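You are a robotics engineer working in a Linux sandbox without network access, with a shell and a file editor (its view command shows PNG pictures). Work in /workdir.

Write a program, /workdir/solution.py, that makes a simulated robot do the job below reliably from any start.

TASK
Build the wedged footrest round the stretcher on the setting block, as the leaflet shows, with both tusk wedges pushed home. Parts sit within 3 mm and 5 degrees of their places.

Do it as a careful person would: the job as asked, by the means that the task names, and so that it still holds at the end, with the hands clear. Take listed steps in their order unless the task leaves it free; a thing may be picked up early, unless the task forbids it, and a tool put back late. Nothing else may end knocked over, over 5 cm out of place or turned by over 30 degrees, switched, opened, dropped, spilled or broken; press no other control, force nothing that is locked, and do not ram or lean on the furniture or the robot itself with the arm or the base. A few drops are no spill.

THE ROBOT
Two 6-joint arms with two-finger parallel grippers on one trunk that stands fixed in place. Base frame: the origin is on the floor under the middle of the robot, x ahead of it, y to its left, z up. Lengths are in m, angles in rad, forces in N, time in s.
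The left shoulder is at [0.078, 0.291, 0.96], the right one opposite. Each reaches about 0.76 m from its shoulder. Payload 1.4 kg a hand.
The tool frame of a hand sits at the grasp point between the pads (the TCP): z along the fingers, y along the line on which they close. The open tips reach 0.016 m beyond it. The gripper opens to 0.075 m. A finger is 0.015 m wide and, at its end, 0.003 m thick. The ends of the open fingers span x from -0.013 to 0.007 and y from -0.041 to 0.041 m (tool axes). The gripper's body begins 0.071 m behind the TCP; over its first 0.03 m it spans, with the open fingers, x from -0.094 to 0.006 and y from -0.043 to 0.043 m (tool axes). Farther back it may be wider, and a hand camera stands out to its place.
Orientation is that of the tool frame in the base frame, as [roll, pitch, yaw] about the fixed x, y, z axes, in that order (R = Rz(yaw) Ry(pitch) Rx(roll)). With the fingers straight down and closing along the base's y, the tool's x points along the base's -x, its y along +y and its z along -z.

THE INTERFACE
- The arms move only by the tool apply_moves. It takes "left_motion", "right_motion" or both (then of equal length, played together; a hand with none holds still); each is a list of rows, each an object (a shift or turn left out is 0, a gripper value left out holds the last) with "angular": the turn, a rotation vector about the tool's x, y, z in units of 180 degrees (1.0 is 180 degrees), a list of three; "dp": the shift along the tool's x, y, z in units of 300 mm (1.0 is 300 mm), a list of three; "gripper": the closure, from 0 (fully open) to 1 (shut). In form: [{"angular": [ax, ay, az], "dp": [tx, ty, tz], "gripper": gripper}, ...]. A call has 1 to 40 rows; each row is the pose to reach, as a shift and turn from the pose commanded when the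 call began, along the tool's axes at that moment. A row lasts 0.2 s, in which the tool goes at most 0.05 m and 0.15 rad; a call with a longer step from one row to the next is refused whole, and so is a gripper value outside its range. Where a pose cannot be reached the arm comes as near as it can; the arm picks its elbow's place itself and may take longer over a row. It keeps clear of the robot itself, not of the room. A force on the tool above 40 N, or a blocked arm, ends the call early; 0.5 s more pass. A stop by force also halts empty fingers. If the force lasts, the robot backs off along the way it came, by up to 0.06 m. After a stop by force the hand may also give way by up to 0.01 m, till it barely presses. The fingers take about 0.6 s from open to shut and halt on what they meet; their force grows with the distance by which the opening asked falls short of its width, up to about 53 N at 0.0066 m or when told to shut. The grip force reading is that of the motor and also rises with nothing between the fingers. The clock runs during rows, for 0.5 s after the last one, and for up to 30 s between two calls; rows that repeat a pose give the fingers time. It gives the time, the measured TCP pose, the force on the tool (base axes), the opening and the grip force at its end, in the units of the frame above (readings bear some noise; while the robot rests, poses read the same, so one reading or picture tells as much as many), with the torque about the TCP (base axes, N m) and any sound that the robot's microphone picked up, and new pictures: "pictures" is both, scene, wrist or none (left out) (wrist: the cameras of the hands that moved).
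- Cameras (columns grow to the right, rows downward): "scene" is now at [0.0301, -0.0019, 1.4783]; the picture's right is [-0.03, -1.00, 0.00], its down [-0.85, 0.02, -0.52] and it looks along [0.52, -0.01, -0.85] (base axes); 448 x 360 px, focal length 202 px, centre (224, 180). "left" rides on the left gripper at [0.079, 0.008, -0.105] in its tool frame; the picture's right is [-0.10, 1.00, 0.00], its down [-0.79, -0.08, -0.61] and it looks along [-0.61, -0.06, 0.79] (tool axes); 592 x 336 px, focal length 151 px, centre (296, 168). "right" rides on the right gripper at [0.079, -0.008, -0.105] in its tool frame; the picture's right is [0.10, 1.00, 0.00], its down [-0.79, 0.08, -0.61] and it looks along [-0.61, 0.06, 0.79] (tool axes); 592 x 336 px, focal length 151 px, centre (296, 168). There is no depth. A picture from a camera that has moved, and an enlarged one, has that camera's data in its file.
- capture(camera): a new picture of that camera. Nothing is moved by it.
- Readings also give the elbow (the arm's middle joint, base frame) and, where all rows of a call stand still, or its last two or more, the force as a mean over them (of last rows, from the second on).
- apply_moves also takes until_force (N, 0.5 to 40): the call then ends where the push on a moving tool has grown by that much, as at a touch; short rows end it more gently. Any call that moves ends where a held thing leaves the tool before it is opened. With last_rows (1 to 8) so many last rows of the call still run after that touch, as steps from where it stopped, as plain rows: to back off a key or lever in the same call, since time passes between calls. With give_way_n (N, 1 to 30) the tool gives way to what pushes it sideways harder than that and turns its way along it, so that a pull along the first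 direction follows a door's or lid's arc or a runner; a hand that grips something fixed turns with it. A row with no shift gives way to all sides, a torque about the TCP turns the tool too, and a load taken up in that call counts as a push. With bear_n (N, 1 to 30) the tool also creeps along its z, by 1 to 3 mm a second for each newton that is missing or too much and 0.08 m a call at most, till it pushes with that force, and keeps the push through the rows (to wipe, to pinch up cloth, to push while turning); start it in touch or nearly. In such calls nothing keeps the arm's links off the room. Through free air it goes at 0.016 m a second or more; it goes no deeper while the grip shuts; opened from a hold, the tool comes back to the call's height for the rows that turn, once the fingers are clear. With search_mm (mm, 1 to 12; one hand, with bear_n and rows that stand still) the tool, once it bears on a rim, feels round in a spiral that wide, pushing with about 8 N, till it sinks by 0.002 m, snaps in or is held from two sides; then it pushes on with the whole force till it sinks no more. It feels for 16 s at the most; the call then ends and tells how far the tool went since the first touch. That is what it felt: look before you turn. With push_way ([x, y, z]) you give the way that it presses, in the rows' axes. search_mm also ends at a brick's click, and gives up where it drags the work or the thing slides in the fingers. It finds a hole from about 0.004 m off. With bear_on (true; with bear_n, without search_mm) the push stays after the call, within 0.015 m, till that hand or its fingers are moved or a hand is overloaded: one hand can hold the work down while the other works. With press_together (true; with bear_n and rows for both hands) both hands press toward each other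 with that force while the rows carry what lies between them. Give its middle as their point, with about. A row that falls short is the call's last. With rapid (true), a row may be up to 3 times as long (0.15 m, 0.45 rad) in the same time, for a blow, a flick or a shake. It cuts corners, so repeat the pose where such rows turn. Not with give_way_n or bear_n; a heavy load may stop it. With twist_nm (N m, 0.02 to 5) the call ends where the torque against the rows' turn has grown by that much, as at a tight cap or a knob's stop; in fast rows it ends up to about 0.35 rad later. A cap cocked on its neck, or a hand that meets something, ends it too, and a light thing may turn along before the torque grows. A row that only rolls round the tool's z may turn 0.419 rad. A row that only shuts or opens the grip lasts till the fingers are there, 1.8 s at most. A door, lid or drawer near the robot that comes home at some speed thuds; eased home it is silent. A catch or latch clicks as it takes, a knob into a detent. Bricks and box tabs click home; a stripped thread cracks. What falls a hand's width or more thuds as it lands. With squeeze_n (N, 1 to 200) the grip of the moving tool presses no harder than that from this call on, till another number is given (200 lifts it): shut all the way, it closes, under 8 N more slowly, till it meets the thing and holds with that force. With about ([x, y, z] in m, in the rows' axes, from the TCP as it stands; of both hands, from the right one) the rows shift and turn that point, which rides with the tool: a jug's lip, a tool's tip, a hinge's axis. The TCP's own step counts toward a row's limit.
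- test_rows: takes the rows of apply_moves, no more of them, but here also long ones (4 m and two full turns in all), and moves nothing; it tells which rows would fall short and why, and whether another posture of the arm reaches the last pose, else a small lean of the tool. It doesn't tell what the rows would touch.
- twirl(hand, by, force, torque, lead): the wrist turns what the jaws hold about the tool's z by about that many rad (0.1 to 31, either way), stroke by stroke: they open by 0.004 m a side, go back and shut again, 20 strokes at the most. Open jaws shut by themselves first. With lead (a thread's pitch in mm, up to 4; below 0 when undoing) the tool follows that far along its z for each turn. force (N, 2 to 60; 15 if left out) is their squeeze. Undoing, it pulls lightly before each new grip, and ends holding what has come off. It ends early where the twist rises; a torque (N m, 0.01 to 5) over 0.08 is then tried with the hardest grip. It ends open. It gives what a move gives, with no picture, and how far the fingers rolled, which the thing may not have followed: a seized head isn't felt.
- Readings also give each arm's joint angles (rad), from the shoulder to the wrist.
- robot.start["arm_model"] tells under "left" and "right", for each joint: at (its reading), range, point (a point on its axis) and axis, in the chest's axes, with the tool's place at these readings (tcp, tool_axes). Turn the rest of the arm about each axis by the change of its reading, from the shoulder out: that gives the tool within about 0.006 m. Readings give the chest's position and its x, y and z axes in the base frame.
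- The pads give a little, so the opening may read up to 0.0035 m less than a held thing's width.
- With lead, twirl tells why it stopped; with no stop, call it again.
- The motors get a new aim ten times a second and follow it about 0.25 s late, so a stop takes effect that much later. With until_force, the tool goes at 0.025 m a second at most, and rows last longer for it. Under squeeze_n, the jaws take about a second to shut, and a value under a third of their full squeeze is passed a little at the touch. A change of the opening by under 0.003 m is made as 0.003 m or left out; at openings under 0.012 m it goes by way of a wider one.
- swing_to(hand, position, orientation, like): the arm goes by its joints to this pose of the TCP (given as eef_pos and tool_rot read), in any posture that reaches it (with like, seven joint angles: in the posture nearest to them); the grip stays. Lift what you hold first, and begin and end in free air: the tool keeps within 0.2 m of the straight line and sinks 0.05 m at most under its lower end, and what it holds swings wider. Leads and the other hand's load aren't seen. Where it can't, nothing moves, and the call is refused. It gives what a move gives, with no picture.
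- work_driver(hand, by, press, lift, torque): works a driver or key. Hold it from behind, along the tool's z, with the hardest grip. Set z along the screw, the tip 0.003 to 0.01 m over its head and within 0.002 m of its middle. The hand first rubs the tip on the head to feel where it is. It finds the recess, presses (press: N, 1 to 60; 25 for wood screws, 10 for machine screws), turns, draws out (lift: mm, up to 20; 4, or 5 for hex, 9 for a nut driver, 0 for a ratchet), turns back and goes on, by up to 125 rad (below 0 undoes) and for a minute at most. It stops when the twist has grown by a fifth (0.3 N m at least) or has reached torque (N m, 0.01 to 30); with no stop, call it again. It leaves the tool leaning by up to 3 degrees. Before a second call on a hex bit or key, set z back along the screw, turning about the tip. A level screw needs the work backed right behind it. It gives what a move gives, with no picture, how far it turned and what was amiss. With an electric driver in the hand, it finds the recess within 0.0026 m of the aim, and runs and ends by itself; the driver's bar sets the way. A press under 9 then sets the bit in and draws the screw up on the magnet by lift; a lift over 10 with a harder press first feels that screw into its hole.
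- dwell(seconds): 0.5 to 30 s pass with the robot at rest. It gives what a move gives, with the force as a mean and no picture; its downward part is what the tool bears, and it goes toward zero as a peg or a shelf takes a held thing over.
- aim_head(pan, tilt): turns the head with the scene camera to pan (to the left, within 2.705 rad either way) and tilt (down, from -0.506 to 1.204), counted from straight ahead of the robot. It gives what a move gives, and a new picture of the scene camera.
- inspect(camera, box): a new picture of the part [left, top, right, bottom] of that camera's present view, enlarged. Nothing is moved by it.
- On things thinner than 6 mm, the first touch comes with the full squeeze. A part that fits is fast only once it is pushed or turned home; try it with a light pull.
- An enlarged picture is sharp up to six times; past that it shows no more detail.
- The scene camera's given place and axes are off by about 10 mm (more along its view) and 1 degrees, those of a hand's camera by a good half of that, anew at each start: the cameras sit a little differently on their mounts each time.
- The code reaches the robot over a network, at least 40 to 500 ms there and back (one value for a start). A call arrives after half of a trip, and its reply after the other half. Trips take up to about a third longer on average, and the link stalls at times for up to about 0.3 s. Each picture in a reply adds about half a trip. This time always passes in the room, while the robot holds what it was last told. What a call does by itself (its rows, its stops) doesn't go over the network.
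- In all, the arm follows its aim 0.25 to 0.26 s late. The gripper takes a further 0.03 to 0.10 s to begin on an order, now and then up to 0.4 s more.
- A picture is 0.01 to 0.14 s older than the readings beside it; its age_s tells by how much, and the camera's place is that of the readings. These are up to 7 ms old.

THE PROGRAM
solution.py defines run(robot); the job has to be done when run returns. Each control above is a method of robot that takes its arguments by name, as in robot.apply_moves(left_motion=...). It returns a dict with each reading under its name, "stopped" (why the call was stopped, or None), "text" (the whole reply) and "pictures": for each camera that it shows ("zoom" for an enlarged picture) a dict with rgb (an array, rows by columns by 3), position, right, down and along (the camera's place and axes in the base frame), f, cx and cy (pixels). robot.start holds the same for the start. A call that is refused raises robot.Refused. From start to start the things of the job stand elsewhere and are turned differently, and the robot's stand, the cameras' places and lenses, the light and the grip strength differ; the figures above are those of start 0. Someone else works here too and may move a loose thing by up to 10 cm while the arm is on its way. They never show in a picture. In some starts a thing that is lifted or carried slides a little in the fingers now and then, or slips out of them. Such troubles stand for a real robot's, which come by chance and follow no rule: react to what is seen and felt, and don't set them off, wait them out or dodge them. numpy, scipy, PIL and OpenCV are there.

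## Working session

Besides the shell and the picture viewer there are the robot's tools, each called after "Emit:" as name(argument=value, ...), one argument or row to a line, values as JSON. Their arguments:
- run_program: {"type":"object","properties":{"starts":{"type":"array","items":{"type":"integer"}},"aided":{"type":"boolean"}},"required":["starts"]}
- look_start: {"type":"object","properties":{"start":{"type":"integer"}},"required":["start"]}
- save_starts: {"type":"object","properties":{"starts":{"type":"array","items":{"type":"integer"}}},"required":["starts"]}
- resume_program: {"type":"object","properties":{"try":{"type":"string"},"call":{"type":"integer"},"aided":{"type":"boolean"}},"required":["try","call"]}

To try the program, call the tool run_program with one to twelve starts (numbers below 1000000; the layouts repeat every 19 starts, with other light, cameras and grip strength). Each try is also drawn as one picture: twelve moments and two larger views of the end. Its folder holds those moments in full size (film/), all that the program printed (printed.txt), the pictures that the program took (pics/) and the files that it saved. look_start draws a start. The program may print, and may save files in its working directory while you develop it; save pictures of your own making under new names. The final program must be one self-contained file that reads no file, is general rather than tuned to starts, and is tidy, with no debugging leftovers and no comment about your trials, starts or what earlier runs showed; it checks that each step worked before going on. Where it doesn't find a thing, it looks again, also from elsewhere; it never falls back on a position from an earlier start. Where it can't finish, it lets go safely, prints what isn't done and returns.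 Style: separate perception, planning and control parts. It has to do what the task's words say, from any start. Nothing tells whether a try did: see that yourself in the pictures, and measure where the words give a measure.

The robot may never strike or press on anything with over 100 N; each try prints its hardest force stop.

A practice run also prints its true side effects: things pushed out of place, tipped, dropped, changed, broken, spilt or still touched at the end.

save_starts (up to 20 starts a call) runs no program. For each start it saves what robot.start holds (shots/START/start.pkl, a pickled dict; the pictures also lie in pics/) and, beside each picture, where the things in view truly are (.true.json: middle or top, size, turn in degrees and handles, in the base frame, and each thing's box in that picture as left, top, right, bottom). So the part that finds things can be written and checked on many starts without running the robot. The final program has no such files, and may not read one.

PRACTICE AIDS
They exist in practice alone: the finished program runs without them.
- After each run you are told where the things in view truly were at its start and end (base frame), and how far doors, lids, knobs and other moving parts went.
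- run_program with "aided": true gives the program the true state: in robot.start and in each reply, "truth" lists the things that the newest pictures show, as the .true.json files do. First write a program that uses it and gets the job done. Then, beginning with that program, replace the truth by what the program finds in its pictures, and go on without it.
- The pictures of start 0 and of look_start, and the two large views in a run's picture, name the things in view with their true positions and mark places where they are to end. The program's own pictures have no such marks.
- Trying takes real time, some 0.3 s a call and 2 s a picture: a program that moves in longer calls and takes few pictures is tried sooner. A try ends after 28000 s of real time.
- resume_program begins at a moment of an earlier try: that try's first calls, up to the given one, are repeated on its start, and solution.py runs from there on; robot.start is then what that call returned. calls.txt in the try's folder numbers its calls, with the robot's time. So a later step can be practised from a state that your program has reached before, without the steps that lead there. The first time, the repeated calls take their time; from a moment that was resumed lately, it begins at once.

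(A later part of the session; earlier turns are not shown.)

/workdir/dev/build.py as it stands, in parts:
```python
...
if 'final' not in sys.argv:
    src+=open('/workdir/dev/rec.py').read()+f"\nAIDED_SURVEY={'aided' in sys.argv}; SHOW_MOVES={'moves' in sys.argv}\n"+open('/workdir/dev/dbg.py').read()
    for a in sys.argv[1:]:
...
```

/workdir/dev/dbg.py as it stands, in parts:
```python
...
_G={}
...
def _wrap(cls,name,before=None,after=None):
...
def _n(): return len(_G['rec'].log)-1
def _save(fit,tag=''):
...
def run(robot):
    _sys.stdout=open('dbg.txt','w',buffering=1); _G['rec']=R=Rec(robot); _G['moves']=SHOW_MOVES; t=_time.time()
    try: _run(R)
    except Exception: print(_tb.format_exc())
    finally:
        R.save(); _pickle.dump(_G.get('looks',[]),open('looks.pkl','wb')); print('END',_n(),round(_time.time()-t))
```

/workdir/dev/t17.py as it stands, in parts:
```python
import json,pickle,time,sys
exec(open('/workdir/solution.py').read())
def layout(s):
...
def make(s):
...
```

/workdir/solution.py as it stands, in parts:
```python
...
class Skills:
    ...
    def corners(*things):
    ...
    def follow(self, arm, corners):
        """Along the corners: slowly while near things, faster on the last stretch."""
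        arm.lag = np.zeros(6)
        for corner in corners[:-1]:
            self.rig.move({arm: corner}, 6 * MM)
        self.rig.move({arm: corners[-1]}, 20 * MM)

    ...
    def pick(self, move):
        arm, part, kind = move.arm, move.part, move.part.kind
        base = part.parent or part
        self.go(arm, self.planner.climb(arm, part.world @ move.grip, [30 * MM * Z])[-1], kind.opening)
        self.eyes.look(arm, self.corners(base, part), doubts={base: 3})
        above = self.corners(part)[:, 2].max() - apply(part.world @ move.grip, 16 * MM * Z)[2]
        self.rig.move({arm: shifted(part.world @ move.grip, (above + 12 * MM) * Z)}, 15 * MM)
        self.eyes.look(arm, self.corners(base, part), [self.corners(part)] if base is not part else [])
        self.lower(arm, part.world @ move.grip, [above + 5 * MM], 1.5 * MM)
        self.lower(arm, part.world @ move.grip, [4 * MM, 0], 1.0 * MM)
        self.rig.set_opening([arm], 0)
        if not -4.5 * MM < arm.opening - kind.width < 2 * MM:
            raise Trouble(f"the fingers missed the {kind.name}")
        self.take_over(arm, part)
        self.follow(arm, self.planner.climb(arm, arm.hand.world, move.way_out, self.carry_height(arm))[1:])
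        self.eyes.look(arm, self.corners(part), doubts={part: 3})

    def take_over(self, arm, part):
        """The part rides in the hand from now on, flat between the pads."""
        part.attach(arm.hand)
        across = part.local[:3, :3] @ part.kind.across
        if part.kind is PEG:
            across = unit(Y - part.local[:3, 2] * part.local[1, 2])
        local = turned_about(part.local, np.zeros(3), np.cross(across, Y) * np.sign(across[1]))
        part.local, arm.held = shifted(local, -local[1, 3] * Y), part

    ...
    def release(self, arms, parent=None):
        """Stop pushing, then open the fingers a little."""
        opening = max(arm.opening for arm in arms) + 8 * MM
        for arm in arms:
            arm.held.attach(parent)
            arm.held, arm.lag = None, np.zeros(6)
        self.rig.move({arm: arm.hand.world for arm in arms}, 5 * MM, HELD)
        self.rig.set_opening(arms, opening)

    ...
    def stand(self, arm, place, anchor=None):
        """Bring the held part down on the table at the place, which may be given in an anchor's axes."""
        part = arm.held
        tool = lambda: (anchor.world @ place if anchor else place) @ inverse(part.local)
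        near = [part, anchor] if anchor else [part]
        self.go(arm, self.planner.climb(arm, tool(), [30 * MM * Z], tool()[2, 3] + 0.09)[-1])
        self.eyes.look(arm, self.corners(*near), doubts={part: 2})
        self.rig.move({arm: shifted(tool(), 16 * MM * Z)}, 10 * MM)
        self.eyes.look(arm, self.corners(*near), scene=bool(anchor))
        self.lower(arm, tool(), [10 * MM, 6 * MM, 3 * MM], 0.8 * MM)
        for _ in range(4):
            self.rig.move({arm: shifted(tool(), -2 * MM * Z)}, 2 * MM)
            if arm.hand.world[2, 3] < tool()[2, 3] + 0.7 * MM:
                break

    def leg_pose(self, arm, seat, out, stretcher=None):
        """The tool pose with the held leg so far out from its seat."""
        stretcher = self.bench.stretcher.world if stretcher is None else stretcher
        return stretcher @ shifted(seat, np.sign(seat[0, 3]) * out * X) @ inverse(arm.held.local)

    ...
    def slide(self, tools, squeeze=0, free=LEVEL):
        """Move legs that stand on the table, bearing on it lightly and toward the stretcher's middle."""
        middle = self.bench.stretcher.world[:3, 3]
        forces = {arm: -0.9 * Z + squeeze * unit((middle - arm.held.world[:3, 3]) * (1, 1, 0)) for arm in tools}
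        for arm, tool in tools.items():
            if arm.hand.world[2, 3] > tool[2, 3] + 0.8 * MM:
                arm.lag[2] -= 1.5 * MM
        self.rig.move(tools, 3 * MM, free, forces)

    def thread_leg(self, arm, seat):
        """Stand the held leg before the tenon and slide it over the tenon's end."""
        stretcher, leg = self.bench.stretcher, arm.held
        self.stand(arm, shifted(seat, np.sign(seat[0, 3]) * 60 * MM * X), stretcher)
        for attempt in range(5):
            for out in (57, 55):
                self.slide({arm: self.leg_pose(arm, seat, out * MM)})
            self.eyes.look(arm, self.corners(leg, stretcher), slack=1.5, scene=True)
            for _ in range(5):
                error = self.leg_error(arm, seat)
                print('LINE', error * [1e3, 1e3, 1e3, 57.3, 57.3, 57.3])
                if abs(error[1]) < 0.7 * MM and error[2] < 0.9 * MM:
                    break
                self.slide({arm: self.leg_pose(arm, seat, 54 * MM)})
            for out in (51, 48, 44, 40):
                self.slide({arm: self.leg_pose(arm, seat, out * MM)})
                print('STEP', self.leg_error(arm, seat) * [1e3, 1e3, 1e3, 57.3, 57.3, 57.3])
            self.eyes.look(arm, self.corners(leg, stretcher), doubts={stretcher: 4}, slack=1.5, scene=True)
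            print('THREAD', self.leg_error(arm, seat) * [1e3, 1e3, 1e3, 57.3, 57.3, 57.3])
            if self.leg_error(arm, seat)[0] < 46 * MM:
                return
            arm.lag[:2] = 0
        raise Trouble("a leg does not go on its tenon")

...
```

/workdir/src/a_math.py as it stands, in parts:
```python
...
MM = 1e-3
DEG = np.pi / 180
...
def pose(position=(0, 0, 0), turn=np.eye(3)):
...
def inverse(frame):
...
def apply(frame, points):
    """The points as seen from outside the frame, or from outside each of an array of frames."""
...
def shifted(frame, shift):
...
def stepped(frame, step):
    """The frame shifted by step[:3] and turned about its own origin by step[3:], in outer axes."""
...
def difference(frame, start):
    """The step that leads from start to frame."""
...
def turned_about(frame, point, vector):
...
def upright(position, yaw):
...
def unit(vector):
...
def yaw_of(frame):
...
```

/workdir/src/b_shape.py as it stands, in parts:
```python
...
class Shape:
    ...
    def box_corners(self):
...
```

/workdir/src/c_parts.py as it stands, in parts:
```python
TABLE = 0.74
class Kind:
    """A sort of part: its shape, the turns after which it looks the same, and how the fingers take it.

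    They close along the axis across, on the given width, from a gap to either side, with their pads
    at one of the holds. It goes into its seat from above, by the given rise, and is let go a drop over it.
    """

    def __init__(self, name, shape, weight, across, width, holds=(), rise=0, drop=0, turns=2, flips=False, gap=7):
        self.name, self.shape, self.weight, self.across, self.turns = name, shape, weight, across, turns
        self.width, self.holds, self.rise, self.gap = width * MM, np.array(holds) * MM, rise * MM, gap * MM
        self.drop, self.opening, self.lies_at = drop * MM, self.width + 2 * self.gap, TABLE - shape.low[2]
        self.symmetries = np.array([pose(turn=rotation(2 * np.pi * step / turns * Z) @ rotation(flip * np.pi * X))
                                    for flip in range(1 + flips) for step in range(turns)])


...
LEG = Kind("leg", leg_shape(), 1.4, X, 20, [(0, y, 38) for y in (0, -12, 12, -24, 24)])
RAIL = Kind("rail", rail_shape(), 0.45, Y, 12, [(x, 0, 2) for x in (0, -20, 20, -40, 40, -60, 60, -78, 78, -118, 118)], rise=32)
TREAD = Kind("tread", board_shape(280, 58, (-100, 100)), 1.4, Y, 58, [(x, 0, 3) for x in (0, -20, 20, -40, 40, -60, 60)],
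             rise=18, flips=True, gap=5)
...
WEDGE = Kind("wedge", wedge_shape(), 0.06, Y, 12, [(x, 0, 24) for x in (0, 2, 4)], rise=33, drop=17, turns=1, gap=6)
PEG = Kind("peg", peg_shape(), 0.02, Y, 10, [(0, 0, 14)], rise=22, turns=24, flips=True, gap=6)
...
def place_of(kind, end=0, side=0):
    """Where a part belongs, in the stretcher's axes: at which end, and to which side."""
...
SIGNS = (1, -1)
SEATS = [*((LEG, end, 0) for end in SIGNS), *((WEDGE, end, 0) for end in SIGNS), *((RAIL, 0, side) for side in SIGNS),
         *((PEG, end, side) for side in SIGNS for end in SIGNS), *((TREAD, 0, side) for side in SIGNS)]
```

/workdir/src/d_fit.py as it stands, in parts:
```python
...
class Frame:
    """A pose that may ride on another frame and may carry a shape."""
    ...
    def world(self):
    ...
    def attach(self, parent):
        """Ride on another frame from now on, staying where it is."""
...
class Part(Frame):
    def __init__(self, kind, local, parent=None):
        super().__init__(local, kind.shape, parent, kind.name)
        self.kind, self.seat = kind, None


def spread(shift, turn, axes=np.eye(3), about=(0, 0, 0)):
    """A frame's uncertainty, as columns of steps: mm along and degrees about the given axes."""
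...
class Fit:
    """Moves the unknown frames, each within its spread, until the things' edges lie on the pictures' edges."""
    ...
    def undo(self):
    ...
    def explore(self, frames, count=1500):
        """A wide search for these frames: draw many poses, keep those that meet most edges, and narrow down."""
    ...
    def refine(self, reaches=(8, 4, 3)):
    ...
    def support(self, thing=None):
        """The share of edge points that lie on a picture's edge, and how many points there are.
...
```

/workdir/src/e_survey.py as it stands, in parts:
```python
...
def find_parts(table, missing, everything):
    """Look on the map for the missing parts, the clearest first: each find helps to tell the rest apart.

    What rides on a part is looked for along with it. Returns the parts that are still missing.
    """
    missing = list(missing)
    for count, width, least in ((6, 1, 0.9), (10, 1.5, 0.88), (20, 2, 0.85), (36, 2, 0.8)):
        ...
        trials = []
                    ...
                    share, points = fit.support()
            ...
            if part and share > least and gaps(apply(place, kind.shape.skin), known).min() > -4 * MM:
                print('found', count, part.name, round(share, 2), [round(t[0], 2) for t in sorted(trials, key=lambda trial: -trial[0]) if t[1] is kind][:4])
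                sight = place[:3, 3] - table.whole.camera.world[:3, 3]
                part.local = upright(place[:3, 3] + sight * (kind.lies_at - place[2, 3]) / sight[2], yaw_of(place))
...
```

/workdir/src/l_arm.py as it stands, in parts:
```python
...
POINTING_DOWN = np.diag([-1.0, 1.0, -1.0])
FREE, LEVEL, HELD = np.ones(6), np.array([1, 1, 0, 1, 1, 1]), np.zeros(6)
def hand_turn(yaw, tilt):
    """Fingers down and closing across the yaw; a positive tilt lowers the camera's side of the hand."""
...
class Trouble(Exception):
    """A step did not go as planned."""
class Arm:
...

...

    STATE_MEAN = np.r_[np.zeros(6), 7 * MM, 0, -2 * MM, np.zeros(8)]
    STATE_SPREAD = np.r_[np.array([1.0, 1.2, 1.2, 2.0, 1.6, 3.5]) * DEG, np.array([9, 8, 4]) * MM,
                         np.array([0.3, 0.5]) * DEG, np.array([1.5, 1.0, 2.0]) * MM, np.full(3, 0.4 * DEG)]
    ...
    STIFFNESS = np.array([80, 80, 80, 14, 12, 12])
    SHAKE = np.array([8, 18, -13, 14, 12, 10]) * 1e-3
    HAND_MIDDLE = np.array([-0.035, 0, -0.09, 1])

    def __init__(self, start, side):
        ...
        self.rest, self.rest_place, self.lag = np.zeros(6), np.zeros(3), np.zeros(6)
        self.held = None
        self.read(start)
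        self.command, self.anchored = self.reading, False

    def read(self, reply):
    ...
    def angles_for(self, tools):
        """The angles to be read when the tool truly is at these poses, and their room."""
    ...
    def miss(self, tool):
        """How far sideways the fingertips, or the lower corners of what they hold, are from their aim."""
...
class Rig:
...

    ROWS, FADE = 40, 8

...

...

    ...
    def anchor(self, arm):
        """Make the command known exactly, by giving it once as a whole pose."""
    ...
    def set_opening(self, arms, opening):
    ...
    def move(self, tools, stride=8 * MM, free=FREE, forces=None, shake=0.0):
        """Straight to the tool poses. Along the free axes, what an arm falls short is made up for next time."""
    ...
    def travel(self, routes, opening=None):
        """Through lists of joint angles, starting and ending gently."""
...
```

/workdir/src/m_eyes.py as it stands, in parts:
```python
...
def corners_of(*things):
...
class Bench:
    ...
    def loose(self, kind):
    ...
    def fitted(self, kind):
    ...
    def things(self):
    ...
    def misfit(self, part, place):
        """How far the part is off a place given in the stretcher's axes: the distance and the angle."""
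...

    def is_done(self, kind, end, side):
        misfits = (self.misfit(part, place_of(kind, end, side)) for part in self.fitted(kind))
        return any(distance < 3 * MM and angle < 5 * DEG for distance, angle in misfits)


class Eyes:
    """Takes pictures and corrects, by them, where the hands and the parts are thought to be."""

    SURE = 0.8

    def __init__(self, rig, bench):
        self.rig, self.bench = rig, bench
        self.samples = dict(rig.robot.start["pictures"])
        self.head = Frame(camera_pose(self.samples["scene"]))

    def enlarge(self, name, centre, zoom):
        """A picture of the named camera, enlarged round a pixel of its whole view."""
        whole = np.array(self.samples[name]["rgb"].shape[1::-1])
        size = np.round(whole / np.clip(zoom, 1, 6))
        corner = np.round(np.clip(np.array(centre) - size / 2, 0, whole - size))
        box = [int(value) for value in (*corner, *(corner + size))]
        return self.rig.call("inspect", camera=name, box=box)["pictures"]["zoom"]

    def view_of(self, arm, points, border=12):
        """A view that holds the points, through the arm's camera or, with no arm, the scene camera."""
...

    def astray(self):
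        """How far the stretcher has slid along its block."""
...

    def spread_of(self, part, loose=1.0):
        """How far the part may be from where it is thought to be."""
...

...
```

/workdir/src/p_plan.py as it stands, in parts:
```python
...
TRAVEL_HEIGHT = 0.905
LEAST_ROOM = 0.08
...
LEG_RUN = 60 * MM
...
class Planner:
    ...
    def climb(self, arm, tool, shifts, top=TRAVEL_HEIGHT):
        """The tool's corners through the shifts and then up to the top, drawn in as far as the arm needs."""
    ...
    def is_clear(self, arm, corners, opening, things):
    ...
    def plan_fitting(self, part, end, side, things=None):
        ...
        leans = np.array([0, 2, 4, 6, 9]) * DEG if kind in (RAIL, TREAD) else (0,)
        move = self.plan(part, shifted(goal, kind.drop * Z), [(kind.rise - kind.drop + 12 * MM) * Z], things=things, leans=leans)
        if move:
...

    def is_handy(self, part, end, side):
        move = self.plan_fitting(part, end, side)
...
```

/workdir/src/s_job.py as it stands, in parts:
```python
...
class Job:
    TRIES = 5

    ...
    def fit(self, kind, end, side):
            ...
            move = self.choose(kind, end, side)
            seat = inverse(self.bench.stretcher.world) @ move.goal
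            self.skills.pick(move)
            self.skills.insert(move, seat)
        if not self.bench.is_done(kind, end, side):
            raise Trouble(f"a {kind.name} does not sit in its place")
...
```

```bash
cd /workdir; python3 - <<'E'
def sub(f,a,b,n=1):
    s=open(f).read(); assert a in s,(f,a); open(f,'w').write(s.replace(a,b))
sub('src/l_arm.py',"ROWS, FADE = 40, 8","ROWS, FADE = 40, 5")
sub('src/l_arm.py',"[8, 18, -13, 14, 12, 10]","[9, 16, -13, 14, 12, 10]")
sub('src/l_arm.py',"np.array([9, 8, 4]) * MM","np.array([12, 11, 4]) * MM")
sub('src/l_arm.py',"        self.held = None\n","        self.held, self.origin = None, None\n")
sub('src/c_parts.py','''    at one of the holds. It goes into its seat from above, by the given rise, and is let go a drop over it.
    """

    def __init__(self, name, shape, weight, across, width, holds=(), rise=0, drop=0, turns=2, flips=False, gap=7):
        self.name, self.shape, self.weight, self.across, self.turns = name, shape, weight, across, turns
        self.width, self.holds, self.rise, self.gap = width * MM, np.array(holds) * MM, rise * MM, gap * MM
''','''    at one of the holds. It goes into its seat from above and is let go a drop over it. On the way down it
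    must find an opening at each of the heights called gates.
    """

    def __init__(self, name, shape, weight, across, width, holds=(), gates=(0,), drop=0, turns=2, flips=False, gap=7):
        self.name, self.shape, self.weight, self.across, self.turns = name, shape, weight, across, turns
        self.width, self.holds, self.gates, self.gap = width * MM, np.array(holds) * MM, np.array(gates) * MM, gap * MM
''')
s=open('src/c_parts.py').read()
s=s.replace("rise=32","gates=(32, 16)").replace("rise=18","gates=(18,)").replace("rise=33","gates=(33,)").replace("rise=22","gates=(22,)")
open('src/c_parts.py','w').write(s)
sub('src/p_plan.py',"kind.rise - kind.drop","kind.gates[0] - kind.drop")
sub('src/d_fit.py',"self.kind, self.seat = kind, None","self.kind = kind")
sub('src/m_eyes.py','''    def is_done(self, kind, end, side):
        misfits = (self.misfit(part, place_of(kind, end, side)) for part in self.fitted(kind))
        return any(distance < 3 * MM and angle < 5 * DEG for distance, angle in misfits)
''','''    def is_done(self, kind, end, side):
        misfits = (self.misfit(part, place_of(kind, end, side)) for part in self.fitted(kind))
        return any(distance < 3 * MM and angle < 5 * DEG for distance, angle in misfits)

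    def stray_of(self, seat, point):
        """How far a point of the part in this seat is from where it belongs, in the stretcher's axes."""
        place = place_of(*seat)
        part = min(self.fitted(seat[0]), key=lambda part: self.misfit(part, place)[0])
        local = max(part.local @ part.kind.symmetries, key=lambda local: np.trace(inverse(place) @ local))
        return apply(local @ inverse(place), point) - point

    def entry(self, kind, end, side):
        """The step from a part's place to where it best meets the parts that take it, as these really stand."""
        if kind is WEDGE:
            gap = end * self.stray_of((LEG, end, 0), np.array([end * 110, 0, 10]) * MM)[0]
            return np.r_[end * (gap + 4.2 * MM) / 2, np.zeros(5)]
        ends = [end] if end else SIGNS
        across, up = {PEG: (35, 61), RAIL: (52.5, 61), TREAD: (35, 79)}[kind]
        strays = np.array([self.stray_of((PEG, at, side) if kind is TREAD else (LEG, at, 0),
                                         np.array([at * 100, side * across, up]) * MM) for at in ends])
        return np.r_[strays[:, :2].mean(axis=0), 0, 0, 0, (strays[0, 1] - strays[-1, 1]) / 0.2]
''')
s=open('src/m_eyes.py').read()
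old=s[s.index("    def astray(self)"):s.index("    def spread_of")]
new='''    def along_block(self, parts):
        """Where the parts are along the block, by the scene camera alone, which has not moved since the start."""
        block = self.bench.block.world
        unknowns = {part: spread((3, 1.5, 0.5), 0.4, (inverse(part.parent.world) @ block)[:3, :3]) for part in parts}
        fit = Fit([self.view_of(None, corners_of(*parts), 4)], parts, unknowns, self.bench.things())
        for part in parts:
            fit.explore([part])
        fit.refine()
        places = np.array([apply(inverse(block), part.world[:3, 3])[0] for part in parts])
        self.last = fit
        fit.undo()
        return places

'''
open('src/m_eyes.py','w').write(s.replace(old,new))
E
cat > src/r_skill.py <<'E'


# ======================================================================================
# Control: taking, carrying and seating parts
# ======================================================================================

class Skills:
    PECKS = np.array([(0, 0), (0, 0), (0.8, 0), (-0.8, 0), (0, 0.8), (0, -0.8), (0, 0), (1.2, 1.2), (-1.2, -1.2)]) * MM

    def __init__(self, rig, bench, eyes, planner):
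        self.rig, self.bench, self.eyes, self.planner = rig, bench, eyes, planner

    def go(self, arm, tool, opening=None):
        route = self.planner.route(arm, tool, max(arm.opening, opening or 0))
        self.rig.travel({arm: route}, opening)

    def go_over(self, arm, tool, height, opening=None, top=TRAVEL_HEIGHT):
        """To the upper end of the way that leads down to the tool pose. The other hand makes room if it can."""
        other = self.rig.other(arm)
        if other.held is None:
            self.park(other)
        self.go(arm, self.planner.climb(arm, tool, [height * Z], top)[-1], opening)

    @staticmethod
    def resting_pose(arm):
        return pose((0.15, arm.sign * 0.55, 1.0), hand_turn(arm.sign * 60 * DEG, 0))

    def park(self, arm):
        if np.linalg.norm(difference(self.resting_pose(arm), arm.hand.world)[:3]) > 0.05:
            self.go(arm, self.resting_pose(arm))

    def see(self, arm, focus, close=(), **options):
        lost = self.eyes.look(arm, focus, close, **options)
        if lost:
            raise Trouble(f"the {lost[0].name} is not where it was")

    def follow(self, arm, corners):
        """Along the corners: slowly while near things, faster on the last stretch."""
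        arm.lag = np.zeros(6)
        for corner in corners[:-1]:
            self.rig.move({arm: corner}, 6 * MM)
        self.rig.move({arm: corners[-1]}, 20 * MM)

    def settle(self, arm, tool, tolerance, shake=1.0):
        """To the tool pose through free air, and again till the hand is on the upright line through it."""
        for _ in range(5):
            self.rig.move({arm: tool}, 5 * MM, shake=shake)
            if arm.miss(tool) < tolerance and abs(arm.hand.world[2, 3] - tool[2, 3]) < 2.5 * MM:
                break

    def grasp(self, move):
        """Find the part from above, go down to it and shut the fingers on it."""
        arm, part, kind = move.arm, move.part, move.part.kind
        base, planned = part.parent or part, part.world

        def tool(height=0):
            return shifted(part.world @ move.take, height * Z)

        self.go_over(arm, tool(), 30 * MM, kind.opening)
        self.see(arm, corners_of(base, part), doubts={base: 3, part: 3})
        above = corners_of(part)[:, 2].max() - apply(tool(), 16 * MM * Z)[2]
        if np.abs(corners_of(part) - apply(planned, kind.shape.box_corners())).max() > 12 * MM:
            raise Trouble(f"the {kind.name} has been moved")
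        self.rig.move({arm: tool(above + 12 * MM)}, 15 * MM)
        self.see(arm, corners_of(base, part), [corners_of(part)] * (base is not part), doubts={base: 1, part: 1})
        self.settle(arm, tool(above + 6 * MM), 2 * MM, shake=0)
        self.rig.move({arm: tool()}, 5 * MM, shake=0.8)
        if arm.miss(tool()) > 1.5 * MM or abs(arm.hand.world[2, 3] - tool()[2, 3]) > 1.5 * MM:
            self.rig.move({arm: tool()}, 5 * MM, shake=0.8)
        if arm.hand.world[2, 3] > tool(4 * MM)[2, 3]:
            raise Trouble(f"the fingers do not get down to the {kind.name}")
        self.rig.set_opening([arm], 0)
        if not -4.5 * MM < arm.opening - kind.width < 2 * MM:
            raise Trouble(f"the fingers missed the {kind.name}")
        self.take_over(arm, part)

    def take_over(self, arm, part):
        """The part rides in the hand from now on, flat between the pads."""
        arm.origin = Frame(part.local, parent=part.parent)
        part.attach(arm.hand)
        across = part.local[:3, :3] @ part.kind.across
        if part.kind is PEG:
            across = unit(Y - part.local[:3, 2] * part.local[1, 2])
        local = turned_about(part.local, np.zeros(3), np.cross(across, Y) * np.sign(across[1]))
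        part.local, arm.held = shifted(local, -local[1, 3] * Y), part

    def pick(self, move):
        arm, part = move.arm, move.part
        self.grasp(move)
        hanging = arm.hand.world[2, 3] - corners_of(part)[:, 2].min()
        top = max(TRAVEL_HEIGHT, TABLE + 0.095 + hanging)
        self.follow(arm, self.planner.climb(arm, arm.hand.world, move.way_out, top)[1:])
        self.see(arm, corners_of(part), doubts={part: 3})

    def release(self, arms, parent=None):
        """Stop pushing, then open the fingers a little."""
        opening = max(arm.opening for arm in arms) + 8 * MM
        for arm in arms:
            arm.held.attach(parent)
            arm.held, arm.lag = None, np.zeros(6)
        self.rig.move({arm: arm.hand.world for arm in arms}, 5 * MM, HELD)
        self.rig.set_opening(arms, opening)

    def withdraw(self, arm):
        self.follow(arm, self.planner.climb(arm, arm.hand.world, [30 * MM * Z])[1:])

    def stand(self, arm, place, anchor=None):
        """Bring the held part down on the table at the place, which may be given in an anchor's axes."""
        part = arm.held
        near = [part, anchor] if anchor else [part]

        def tool(height=0):
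            return shifted((anchor.world @ place if anchor else place) @ inverse(part.local), height * Z)

        self.go_over(arm, tool(), 30 * MM, top=tool(0.09)[2, 3])
        self.see(arm, corners_of(*near), doubts={part: 2})
        self.rig.move({arm: tool(16 * MM)}, 10 * MM)
        self.see(arm, corners_of(*near), scene=bool(anchor))
        self.settle(arm, tool(5 * MM), 1.2 * MM)
        for _ in range(4):
            self.rig.move({arm: tool(-2 * MM)}, 3 * MM, shake=0.8)
            if arm.hand.world[2, 3] < tool(1 * MM)[2, 3]:
                break

    def put_down(self, arm, place):
        part = arm.held
        self.stand(arm, place)
        self.release([arm])
        part.local = upright((*part.local[:2, 3], part.kind.lies_at), yaw_of(part.local))
        self.withdraw(arm)
        self.see(arm, corners_of(part), doubts={part: 3})

    def retire(self, arm):
        """Whatever went before: leave the arm parked, with nothing in its hand."""
        part = arm.held
        if part and arm.opening < part.kind.width - 4.5 * MM:
            part.attach(None)
            arm.held = None
        if arm.held:
            raise RuntimeError("still holding")
        if arm.hand.world[2, 3] < TRAVEL_HEIGHT - 10 * MM:
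            self.withdraw(arm)
        self.park(arm)

    def leg_tool(self, arm, seat, out):
        """The tool pose with the held leg so far out from its seat."""
        return self.bench.stretcher.world @ shifted(seat, np.sign(seat[0, 3]) * out * X) @ inverse(arm.held.local)

    def leg_error(self, arm, seat):
        """How far the held leg is from its seat: outward, across and upward."""
        error = apply(inverse(self.bench.stretcher.world), arm.held.world[:3, 3]) - seat[:3, 3]
        return error * (np.sign(seat[0, 3]), 1, 1)

    def slide(self, tools, squeeze=0, free=LEVEL):
        """Move legs that stand on the table, bearing on it lightly and toward the stretcher's middle."""
        middle = self.bench.stretcher.world[:3, 3]
        forces = {arm: -0.7 * Z + squeeze * unit((middle - arm.held.world[:3, 3]) * (1, 1, 0)) for arm in tools}
        for arm, tool in tools.items():
            if arm.hand.world[2, 3] > tool[2, 3] + 1 * MM:
                arm.lag[2] = max(arm.lag[2] - 1.5 * MM, -8 * MM)
        self.rig.move(tools, 3 * MM, free, forces, shake=1)

    def thread_leg(self, arm, seat):
        """Stand the held leg before the tenon and slide it over the tenon's end."""
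        stretcher, leg = self.bench.stretcher, arm.held
        self.stand(arm, shifted(seat, np.sign(seat[0, 3]) * LEG_RUN * X), stretcher)
        for _ in range(5):
            self.slide({arm: self.leg_tool(arm, seat, 56 * MM)})
            self.see(arm, corners_of(leg, stretcher), slack=1.5, scene=True)
            for _ in range(5):
                _, across, up = self.leg_error(arm, seat)
                if abs(across) < 0.7 * MM and up < 1 * MM:
                    break
                self.slide({arm: self.leg_tool(arm, seat, 55 * MM)})
            for out in (50, 45, 40):
                self.slide({arm: self.leg_tool(arm, seat, out * MM)})
            self.see(arm, corners_of(leg, stretcher), doubts={stretcher: 4}, slack=1.5, scene=True)
            if self.leg_error(arm, seat)[0] < 47 * MM:
                return
            arm.lag[:2] = 0
        raise Trouble("a leg does not go on its tenon")

    def close_legs(self, seats):
        """Both hands slide their legs up to the shoulders and leave the stretcher in the middle of its block."""
        stretcher, block = self.bench.stretcher, self.bench.block.world
        legs, ends = [arm.held for arm in seats], np.sign([seat[0, 3] for seat in seats.values()])
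        axis, astray = block[:3, 0], np.zeros(2)

        def tools(out):
            drift = apply(inverse(block), stretcher.world[:3, 3])[0]
            return {arm: shifted(self.leg_tool(arm, seat, out), -(drift + offset) * axis)
                    for (arm, seat), offset in zip(seats.items(), astray)}

        def measure():
            places = self.eyes.along_block(legs)
            astray[:] = places - [apply(inverse(block), leg.world[:3, 3])[0] for leg in legs]
            return places * ends - abs(place_of(LEG, 1)[0, 3])

        for out in (28, 16, 7):
            self.slide(tools(out * MM))
        for arm in seats:
            self.see(arm, corners_of(arm.held, stretcher), doubts={stretcher: 4}, slack=1.5, scene=True)
        measure()
        self.slide(tools(3 * MM))
        for attempt in range(6):
            for _ in range(2):
                self.slide(tools(0), 2 + 0.5 * attempt)
                common = np.mean([arm.lag[:3] @ axis for arm in seats])
                for arm in seats:
                    arm.lag[:3] += (common - arm.lag[:3] @ axis) * axis
            outs = measure()
            if outs.sum() < 1.5 * MM and np.ptp(outs) < 1.8 * MM:
                break
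        for arm in seats:
            self.see(arm, corners_of(arm.held, stretcher), doubts={stretcher: 4}, slack=2, scene=True)
        self.release(list(seats), stretcher)
        for arm in seats:
            self.withdraw(arm)
            self.see(arm, corners_of(*legs), doubts={leg: 3 for leg in legs}, scene=True)

    def sink(self, arm, tool, gate, look):
        """Lower the held part through the opening at the gate's height. If it lands on the rim, try anew."""
        for attempt, offset in enumerate(self.PECKS):
            self.settle(arm, tool(gate + 4 * MM), 0.9 * MM)
            if attempt % 2 == 0:
                look()
            if arm.miss(tool(gate + 4 * MM, offset)) > 0.9 * MM:
                self.settle(arm, tool(gate + 4 * MM, offset), 0.9 * MM)
            for depth, shake in ((8, 1), (12, 1.6)):
                self.rig.move({arm: tool(gate - depth * MM, offset)}, 2.5 * MM, 0.5 * LEVEL, shake=shake)
                if arm.hand.world[2, 3] < tool(gate - 4.5 * MM)[2, 3]:
                    return
        raise Trouble(f"the {arm.held.name} does not go into its seat")

    def insert(self, move, seat):
        """Lower the held part into its seat, let go of it and see that it is down."""
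        arm, part, kind, stretcher = move.arm, move.part, move.part.kind, self.bench.stretcher
        place = inverse(stretcher.world) @ move.goal
        pivot = place[:3, 3] + (kind.gates[0] + kind.shape.low[2]) * Z
        lean = move.lean @ stretcher.world[:3, :3]

        def tool(height, offset=(0, 0)):
            raised = turned_about(shifted(place, np.r_[offset, height]), pivot, lean)
            return stretcher.world @ stepped(raised, self.bench.entry(*seat)) @ inverse(part.local)

        def look(**options):
            site = apply(stretcher.world @ place, kind.shape.box_corners())
            close = [np.vstack([site, corners_of(part)])] * (kind in (WEDGE, PEG))
            self.see(arm, corners_of(part, stretcher, *self.bench.fitted(LEG)), close, **{"scene": True, **options})

        self.go_over(arm, tool(kind.drop), kind.gates[0] - kind.drop + 14 * MM)
        look(doubts={part: 2}, scene=False)
        self.rig.move({arm: tool(kind.gates[0] + 12 * MM)}, 6 * MM)
        for gate in kind.gates:
            self.sink(arm, tool, gate, look)
        self.rig.move({arm: tool(kind.drop or -4 * MM)}, 4 * MM, 0.5 * LEVEL, shake=1)
        self.release([arm], stretcher)
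        part.local = place
        self.withdraw(arm)
        look(doubts={part: 4})

    def press(self, arm, part, point, turn, force):
        """Push down with the shut fingertips on a point of a fitted part."""
        def tool(height):
            return pose(apply(part.world, point) + height * Z, turn) @ pose(-16 * MM * Z)

        focus = corners_of(part, *self.bench.fitted(LEG))
        self.go_over(arm, tool(0), 30 * MM, 0)
        self.see(arm, focus, doubts={part: 1})
        self.settle(arm, tool(22 * MM), 2 * MM, shake=0)
        self.see(arm, focus, [corners_of(part)], doubts={part: 1}, scene=True)
        self.settle(arm, tool(5 * MM), 1.2 * MM)
        self.rig.move({arm: tool(-5 * MM)}, 3 * MM, 0.5 * LEVEL, shake=1)
        for share in (0.3, 0.65, 1, 0.3, 0):
            self.rig.move({arm: tool(0)}, 8 * MM, 0.5 * LEVEL, {arm: -share * force * Z})
        self.withdraw(arm)
        self.see(arm, focus, [corners_of(part)], doubts={part: 3}, scene=True)
E
python3 - <<'E'
def sub(f,a,b,n=1):
    s=open('/workdir/'+f).read(); assert a in s,(f,a); open('/workdir/'+f,'w').write(s.replace(a,b))
sub('src/p_plan.py','''    def is_handy(self, part, end, side):''','''    def plan_press(self, part, points):
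        """The arm, the point and the hand's turn with which the shut fingertips best push down on the part."""
        yaws = yaw_of(part.world) + np.arange(0, 360, 15) * DEG
        stances = [(point, hand_turn(yaw, tilt), abs(tilt)) for point in points for yaw in yaws
                   for tilt in np.arange(-10, 51, 10) * DEG]
        tools = np.array([pose(apply(part.world, point) + 2 * MM * Z, turn) @ pose(-16 * MM * Z) for point, turn, _ in stances])
        others, options = [thing for thing in self.bench.things() if thing is not part], []
        for arm in self.rig.arms:
            room = np.minimum(*(arm.angles_for(pose(height * Z) @ tools)[1] for height in (-0.06, 0.04)))
            options += [(tilt + 4 * max(0.4 - spare, 0), arm, point, turn, tool)
                        for (point, turn, tilt), tool, spare in zip(stances, tools, room) if spare > LEAST_ROOM]
        for _, arm, point, turn, tool in sorted(options, key=lambda option: option[0]):
            if self.is_clear(arm, self.climb(arm, shifted(tool, -6 * MM * Z), [30 * MM * Z]), 3 * MM, others):
                return arm, point, turn
        raise Trouble(f"the fingertips do not get at the {part.name}")

    def is_handy(self, part, end, side):''')
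sub('src/s_job.py','''            seat = inverse(self.bench.stretcher.world) @ move.goal
            self.skills.pick(move)
            self.skills.insert(move, seat)
''','''            goal = inverse(self.bench.stretcher.world) @ move.goal
            self.skills.pick(move)
            move.goal = self.bench.stretcher.world @ goal
            self.skills.insert(move, (kind, end, side))
            if kind is WEDGE:
                self.skills.press(move.part, *self.planner.plan_press(move.part, [np.array([2, 0, 32]) * MM]), 10)
''')
sub('src/r_skill.py',"def press(self, arm, part, point, turn, force)","def press(self, part, arm, point, turn, force)")
sub('src/s_job.py',"TRIES = 5","TRIES = 2")
sub('src/e_survey.py',"""                print('found', count, part.name, round(share, 2), [round(t[0], 2) for t in sorted(trials, key=lambda trial: -trial[0]) if t[1] is kind][:4])
""","")
s=open('/workdir/dev/dbg.py').read()
s=s.replace("KINDS={","""def _after_along(self,r,c,parts): _save(self.last); print(f'[{_n()}] along',np.round(r*1e3,1),'est',[round(apply(inverse(self.bench.block.world),p.world[:3,3])[0]*1e3,1) for p in parts],[round(self.last.support(p)[0],2) for p in parts],_truth('leg board'))
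_wrap(Eyes,'along_block',None,_after_along)
def _truth(name):
    for l in _G['rec'].log[::-1]:
        if l['r'].get('pictures') and 'truth' in l['r']: return [[round(c*1e3) for c in t['centre']]+[t['yaw'],t['tilt']] for t in l['r']['truth'] if t['name']==name]
def _say(cls,name): _wrap(cls,name,lambda s,*a,**k:print(f'[{_n()}] >>',name,*[getattr(x,'side',None) or getattr(x,'name',None) or (round(x*1e3) if isinstance(x,float) else '') for x in a]))
for _f in 'stand thread_leg close_legs sink press retire put_down'.split(): _say(Skills,_f)
_say(Job,'take_stock'); _say(Job,'shift')
_wrap(Planner,'plan_press',None,lambda s,r,c,*a:print('   press with',r[0].side,'yaw',round(yaw_of(r[2]@POINTING_DOWN)/DEG),'tilt',round(np.arctan2(-r[2][2,0],-r[2][2,2])/DEG)))
def _after_fit(self,r,c,kind,end,side):
    p=min(self.bench.fitted(kind),key=lambda p:self.bench.misfit(p,place_of(kind,end,side))[0]); d,a=self.bench.misfit(p,place_of(kind,end,side))
    print(f'[{_n()}] FITTED',kind.name,end,side,np.round((p.local[:3,3]-place_of(kind,end,side)[:3,3])*1e3,1),round(a/DEG,1),f'{_time.time()-_G["t0"]:.0f}s')
_wrap(Job,'fit',None,_after_fit)
KINDS={""").replace("t=_time.time()\n    try","t=_G['t0']=_time.time()\n    try")
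open('/workdir/dev/dbg.py','w').write(s)
E
python3 dev/build.py moves; cat > /tmp/p.py <<'E'
exec(open('/workdir/dev/t17.py').read().split("if __name__")[0])
for s in (0,2,3,17):
    J=make(s); b=J.bench
    for seat in SEATS[:4]:
        p=b.loose(seat[0])[0]; p.parent=b.stretcher; p.local=place_of(*seat)
    for p in b.fitted(WEDGE):
        t=time.time(); J.planner.plan_press(p,[np.array([2,0,32])*MM]); print(s,time.time()-t, b.entry(WEDGE,1,0),b.entry(RAIL,0,1),b.entry(PEG,-1,1))
E
timeout 200 python3 /tmp/p.py
```

```text
2050 lines
   press with right yaw 0 tilt 30
0 0.020298004150390625 [0.0021 0.     0.     0.     0.     0.    ] [0. 0. 0. 0. 0. 0.] [0. 0. 0. 0. 0. 0.]
   press with left yaw -15 tilt 30
0 0.023157358169555664 [0.0021 0.     0.     0.     0.     0.    ] [0. 0. 0. 0. 0. 0.] [0. 0. 0. 0. 0. 0.]
   press with right yaw -15 tilt 10
2 0.012083053588867188 [0.0021 0.     0.     0.     0.     0.    ] [0. 0. 0. 0. 0. 0.] [0. 0. 0. 0. 0. 0.]
   press with left yaw 0 tilt 0
2 0.03721356391906738 [0.0021 0.     0.     0.     0.     0.    ] [0. 0. 0. 0. 0. 0.] [0. 0. 0. 0. 0. 0.]
   press with right yaw 0 tilt 20
3 0.023655414581298828 [0.0021 0.     0.     0.     0.     0.    ] [0. 0. 0. 0. 0. 0.] [0. 0. 0. 0. 0. 0.]
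   press with left yaw -60 tilt 40
3 0.02463531494140625 [0.0021 0.     0.     0.     0.     0.    ] [0. 0. 0. 0. 0. 0.] [0. 0. 0. 0. 0. 0.]
   press with right yaw 15 tilt 30
17 0.02138996124267578 [0.0021 0.     0.     0.     0.     0.    ] [0. 0. 0. 0. 0. 0.] [0. 0. 0. 0. 0. 0.]
   press with left yaw 0 tilt 20
17 0.023067712783813477 [0.0021 0.     0.     0.     0.     0.    ] [0. 0. 0. 0. 0. 0.] [0. 0. 0. 0. 0. 0.]
```

Emit:
run_program(
  starts=[38,39,43,49],
  aided=true,
)

```text
start 38: the program ran to its end; ended at 894 s after 557 calls; force stops 0; side effects: none; picture: runs/016_start38/film.png
truly, at the start (base frame, m): leg board middle [0.512, 0.18, 0.8], turned -86.0 degrees; tusk wedge middle [0.395, 0.027, 0.777], turned -81.0 degrees; notched rail middle [0.507, -0.302, 0.756], turned 4.0 degrees; tread board middle [0.504, 0.277, 0.749], turned -5.0 degrees; leg board middle [0.6, -0.232, 0.8], turned -74.0 degrees; tusk wedge middle [0.43, -0.194, 0.777], turned -81.0 degrees; notched rail middle [0.499, -0.423, 0.756], turned 148.0 degrees; tread board middle [0.492, 0.414, 0.749], turned -4.0 degrees; walnut peg middle [0.401, -0.015, 0.766], turned -81.0 degrees; walnut peg middle [0.408, -0.059, 0.766], turned -81.0 degrees; walnut peg middle [0.416, -0.102, 0.766], turned -81.0 degrees; walnut peg middle [0.423, -0.146, 0.766], turned -81.0 degrees; star knob middle [0.446, -0.56, 0.752], turned 90.0 degrees; tenoned stretcher middle [0.551, 0.0, 0.799], turned -90.0 degrees; peg holder middle [0.412, -0.08, 0.749], turned -81.0 degrees; star knob middle [0.526, -0.56, 0.752], turned 90.0 degrees
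truly, at the end (base frame, m): leg board middle [0.552, 0.104, 0.8], turned -91.0 degrees; tusk wedge middle [0.552, 0.122, 0.805], turned 89.0 degrees; notched rail middle [0.499, 0.005, 0.844], turned 89.0 degrees; tread board middle [0.515, 0.005, 0.869], turned -90.0 degrees; leg board middle [0.55, -0.096, 0.8], turned -91.0 degrees; tusk wedge middle [0.55, -0.114, 0.805], turned -91.0 degrees; notched rail middle [0.602, 0.004, 0.844], turned -91.0 degrees; tread board middle [0.586, 0.003, 0.869], turned -91.0 degrees; walnut peg middle [0.587, 0.104, 0.858], turned -54.0 degrees; walnut peg middle [0.514, -0.095, 0.858], turned -126.0 degrees; walnut peg middle [0.585, -0.096, 0.858], turned -56.0 degrees; walnut peg middle [0.516, 0.105, 0.858], turned -56.0 degrees; star knob middle [0.446, -0.56, 0.752], turned 90.0 degrees; seat slat middle [0.499, -0.633, 0.75], turned 1.0 degrees

start 39: the program ran to its end; ended at 500 s after 293 calls; force stops 0; side effects: foot wedge0 is still touched; picture: runs/016_start39/film.png
truly, at the start (base frame, m): leg board middle [0.429, 0.239, 0.8], turned -106.0 degrees; tusk wedge middle [0.338, 0.046, 0.777], turned -95.0 degrees; notched rail middle [0.359, -0.359, 0.756], turned 162.0 degrees; tread board middle [0.41, 0.337, 0.749], turned -3.0 degrees; leg board middle [0.473, -0.19, 0.8], turned -69.0 degrees; tusk wedge middle [0.32, -0.177, 0.777], turned -95.0 degrees; notched rail middle [0.344, -0.264, 0.756], turned 8.0 degrees; tread board middle [0.375, 0.437, 0.749], turned 8.0 degrees; walnut peg middle [0.335, 0.003, 0.766], turned -95.0 degrees; walnut peg middle [0.331, -0.041, 0.766], turned -95.0 degrees; walnut peg middle [0.327, -0.085, 0.766], turned -95.0 degrees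; walnut peg middle [0.324, -0.129, 0.766], turned -95.0 degrees; peg holder middle [0.329, -0.063, 0.749], turned -95.0 degrees; tenoned stretcher middle [0.451, 0.05, 0.799], turned -90.0 degrees; leaflet middle [0.689, -0.089, 0.873], turned -99.0 degrees
truly, at the end (base frame, m): leg board middle [0.45, 0.152, 0.801], turned -90.0 degrees; tusk wedge middle [0.461, -0.067, 0.861], turned -90.0 degrees; notched rail middle [0.359, -0.359, 0.756], turned 162.0 degrees; tread board middle [0.41, 0.337, 0.749], turned -3.0 degrees; leg board middle [0.451, -0.048, 0.8], turned -90.0 degrees; tusk wedge middle [0.451, -0.066, 0.798], turned -90.0 degrees; notched rail middle [0.344, -0.264, 0.756], turned 8.0 degrees; tread board middle [0.375, 0.437, 0.749], turned 8.0 degrees; walnut peg middle [0.334, 0.003, 0.766], turned -95.0 degrees; walnut peg middle [0.33, -0.041, 0.766], turned -95.0 degrees; walnut peg middle [0.327, -0.085, 0.766], turned -95.0 degrees; walnut peg middle [0.323, -0.129, 0.766], turned -95.0 degrees; tenoned stretcher middle [0.451, 0.052, 0.799], turned -90.0 degrees; peg holder middle [0.328, -0.063, 0.749], turned -95.0 degrees; leaflet middle [0.689, -0.089, 0.873], turned -99.0 degrees

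start 43: the program ran to its end; ended at 574 s after 318 calls; force stops 0; side effects: foot wedge0 is still touched; picture: runs/016_start43/film.png
truly, at the start (base frame, m): leg board middle [0.42, 0.233, 0.8], turned -88.0 degrees; tusk wedge middle [0.262, 0.087, 0.777], turned -77.0 degrees; notched rail middle [0.373, -0.253, 0.756], turned 11.0 degrees; tread board middle [0.49, 0.319, 0.749], turned -5.0 degrees; leg board middle [0.427, -0.135, 0.8], turned -79.0 degrees; tusk wedge middle [0.313, -0.131, 0.777], turned -77.0 degrees; notched rail middle [0.397, -0.389, 0.756], turned -169.0 degrees; tread board middle [0.525, 0.435, 0.749], turned 9.0 degrees; walnut peg middle [0.272, 0.045, 0.766], turned -77.0 degrees; walnut peg middle [0.282, 0.002, 0.766], turned -77.0 degrees; walnut peg middle [0.292, -0.041, 0.766], turned -77.0 degrees; walnut peg middle [0.302, -0.084, 0.766], turned -77.0 degrees; peg holder middle [0.287, -0.019, 0.749], turned -77.0 degrees; tenoned stretcher middle [0.451, 0.05, 0.799], turned -90.0 degrees; leaflet middle [0.703, -0.066, 0.873], turned -110.0 degrees
truly, at the end (base frame, m): leg board middle [0.453, 0.154, 0.8], turned -91.0 degrees; tusk wedge middle [0.459, -0.066, 0.84], turned -91.0 degrees; notched rail middle [0.373, -0.253, 0.756], turned 11.0 degrees; tread board middle [0.49, 0.319, 0.749], turned -5.0 degrees; leg board middle [0.45, -0.048, 0.8], turned -91.0 degrees; tusk wedge middle [0.449, -0.066, 0.803], turned -91.0 degrees; notched rail middle [0.397, -0.389, 0.756], turned -169.0 degrees; tread board middle [0.525, 0.435, 0.749], turned 9.0 degrees; walnut peg middle [0.284, 0.044, 0.766], turned -77.0 degrees; walnut peg middle [0.294, 0.001, 0.766], turned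 -77.0 degrees; walnut peg middle [0.304, -0.042, 0.766], turned -77.0 degrees; walnut peg middle [0.314, -0.085, 0.766], turned -77.0 degrees; tenoned stretcher middle [0.451, 0.052, 0.799], turned -91.0 degrees; peg holder middle [0.299, -0.021, 0.749], turned -77.0 degrees; leaflet middle [0.703, -0.066, 0.873], turned -110.0 degrees

start 49: the program ran to its end; ended at 487 s after 303 calls; force stops 0; side effects: foot wedge0 is still touched; picture: runs/016_start49/film.png
truly, at the start (base frame, m): leg board middle [0.371, 0.199, 0.8], turned -88.0 degrees; tusk wedge middle [0.384, 0.146, 0.777], turned -91.0 degrees; notched rail middle [0.514, -0.402, 0.756], turned 20.0 degrees; tread board middle [0.467, 0.332, 0.749], turned -10.0 degrees; leg board middle [0.41, -0.174, 0.8], turned -62.0 degrees; tusk wedge middle [0.381, -0.078, 0.777], turned -91.0 degrees; notched rail middle [0.409, -0.276, 0.756], turned 175.0 degrees; tread board middle [0.515, 0.433, 0.749], turned 179.0 degrees; walnut peg middle [0.384, 0.103, 0.766], turned -91.0 degrees; walnut peg middle [0.383, 0.059, 0.766], turned -91.0 degrees; walnut peg middle [0.383, 0.015, 0.766], turned -91.0 degrees; walnut peg middle [0.382, -0.029, 0.766], turned -91.0 degrees; peg holder middle [0.383, 0.037, 0.749], turned -91.0 degrees; tenoned stretcher middle [0.501, 0.05, 0.799], turned -90.0 degrees
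truly, at the end (base frame, m): leg board middle [0.502, 0.152, 0.8], turned -90.0 degrees; tusk wedge middle [0.525, -0.05, 0.892], turned -89.0 degrees; notched rail middle [0.514, -0.402, 0.756], turned 20.0 degrees; tread board middle [0.467, 0.332, 0.749], turned -10.0 degrees; leg board middle [0.502, -0.048, 0.8], turned -90.0 degrees; tusk wedge middle [0.502, -0.066, 0.806], turned -90.0 degrees; notched rail middle [0.409, -0.276, 0.756], turned 175.0 degrees; tread board middle [0.515, 0.433, 0.749], turned 179.0 degrees; walnut peg middle [0.383, 0.102, 0.766], turned -91.0 degrees; walnut peg middle [0.382, 0.058, 0.766], turned -91.0 degrees; walnut peg middle [0.382, 0.014, 0.766], turned -91.0 degrees; walnut peg middle [0.381, -0.03, 0.766], turned -91.0 degrees; tenoned stretcher middle [0.501, 0.052, 0.799], turned -90.0 degrees; peg holder middle [0.382, 0.036, 0.749], turned -91.0 degrees; leaflet middle [0.778, -0.038, 0.873], turned -100.0 degrees
```

```bash
cd /workdir; for s in 38 39 43 49; do echo == $s; grep -E 'FITTED|Trouble|Error|END|along|LOST' runs/016_start$s/dbg.txt | cut -c1-170; done
```

```text
== 38
[106] along [-106.1  105.6] est [np.float64(-105.6), np.float64(106.3)] [0.99, 0.96] [[552, 106, 800, -89.0, 0], [551, -105, 800, -89.0, 0]]
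[110] along [-99.7 100.3] est [np.float64(-98.1), np.float64(98.5)] [0.99, 0.98] [[552, 100, 800, -90.0, 0], [552, -100, 800, -90.0, 0]]
[124] FITTED leg 1 0 [ 0.2  0.1 -0.5] 0.2 292s
[177] FITTED wedge 1 0 [-0.2  0.2 -2.9] 0.9 377s
[234] FITTED wedge -1 0 [ 0.2  0.1 -2.8] 1.6 471s
[329] FITTED rail 0 1 [-0.3  0.  -0. ] 1.2 738s
[365] FITTED rail 0 -1 [-0.2  0.4  0.4] 0.2 821s
[394] FITTED peg 1 1 [-0.2  0.2  0.2] 0.4 870s
[428] FITTED peg -1 1 [ 0.4 -0.1  0. ] 0.4 929s
[461] FITTED peg 1 -1 [ 0.  -0.3  0.9] 0.8 986s
[497] FITTED peg -1 -1 [ 0.2 -0.4  0.3] 0.1 1043s
[527] FITTED tread 0 1 [ 0.7  0.6 -0.3] 0.2 1097s
[556] FITTED tread 0 -1 [ 0.4 -0.7  0. ] 0.5 1150s
END 557 1152
== 39
[74] along [-105.7  105.4] est [np.float64(-105.4), np.float64(105.4)] [0.97, 1.0] [[451, 155, 800, -90.0, 0], [451, -55, 800, -90.0, 0]]
[78] along [-100.3  100.1] est [np.float64(-98.3), np.float64(98.6)] [0.95, 1.0] [[452, 150, 800, -90.0, 0], [452, -50, 800, -90.0, 0]]
[92] FITTED leg 1 0 [ 0.3 -0.1 -0.3] 0.1 238s
Trouble: a wedge does not sit in its place
Trouble: the wedge does not go into its seat
END 293 741
== 43
[78] along [-106.5  105.3] est [np.float64(-106.2), np.float64(105.3)] [0.95, 0.99] [[451, 156, 800, -90.0, 0], [450, -55, 800, -90.0, 1]]
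[82] along [-100.3  100.3] est [np.float64(-98.7), np.float64(99.3)] [0.96, 1.0] [[452, 150, 800, -90.0, 0], [450, -50, 800, -90.0, 0]]
[96] FITTED leg 1 0 [ 0.2 -0.3 -0.4] 0.2 250s
Trouble: a wedge does not sit in its place
Trouble: the wedge does not go into its seat
END 318 830
== 49
[81] along [-108.1  108.9] est [np.float64(-109.2), np.float64(107.9)] [0.94, 0.98] [[502, 158, 800, -90.0, 0], [502, -58, 800, -90.0, 0]]
[85] along [-101.4   99.3] est [np.float64(-100.5), np.float64(97.6)] [0.93, 0.98] [[501, 151, 800, -90.0, 0], [502, -49, 800, -90.0, 1]]
[88] along [-100.4  100. ] est [np.float64(-99.2), np.float64(98.2)] [0.97, 1.0] [[502, 150, 800, -90.0, 0], [501, -50, 800, -90.0, 0]]
[102] FITTED leg 1 0 [ 0.5 -0.5 -0. ] 0.2 240s
Trouble: a wedge does not sit in its place
Trouble: the wedge does not go into its seat
END 303 679
```

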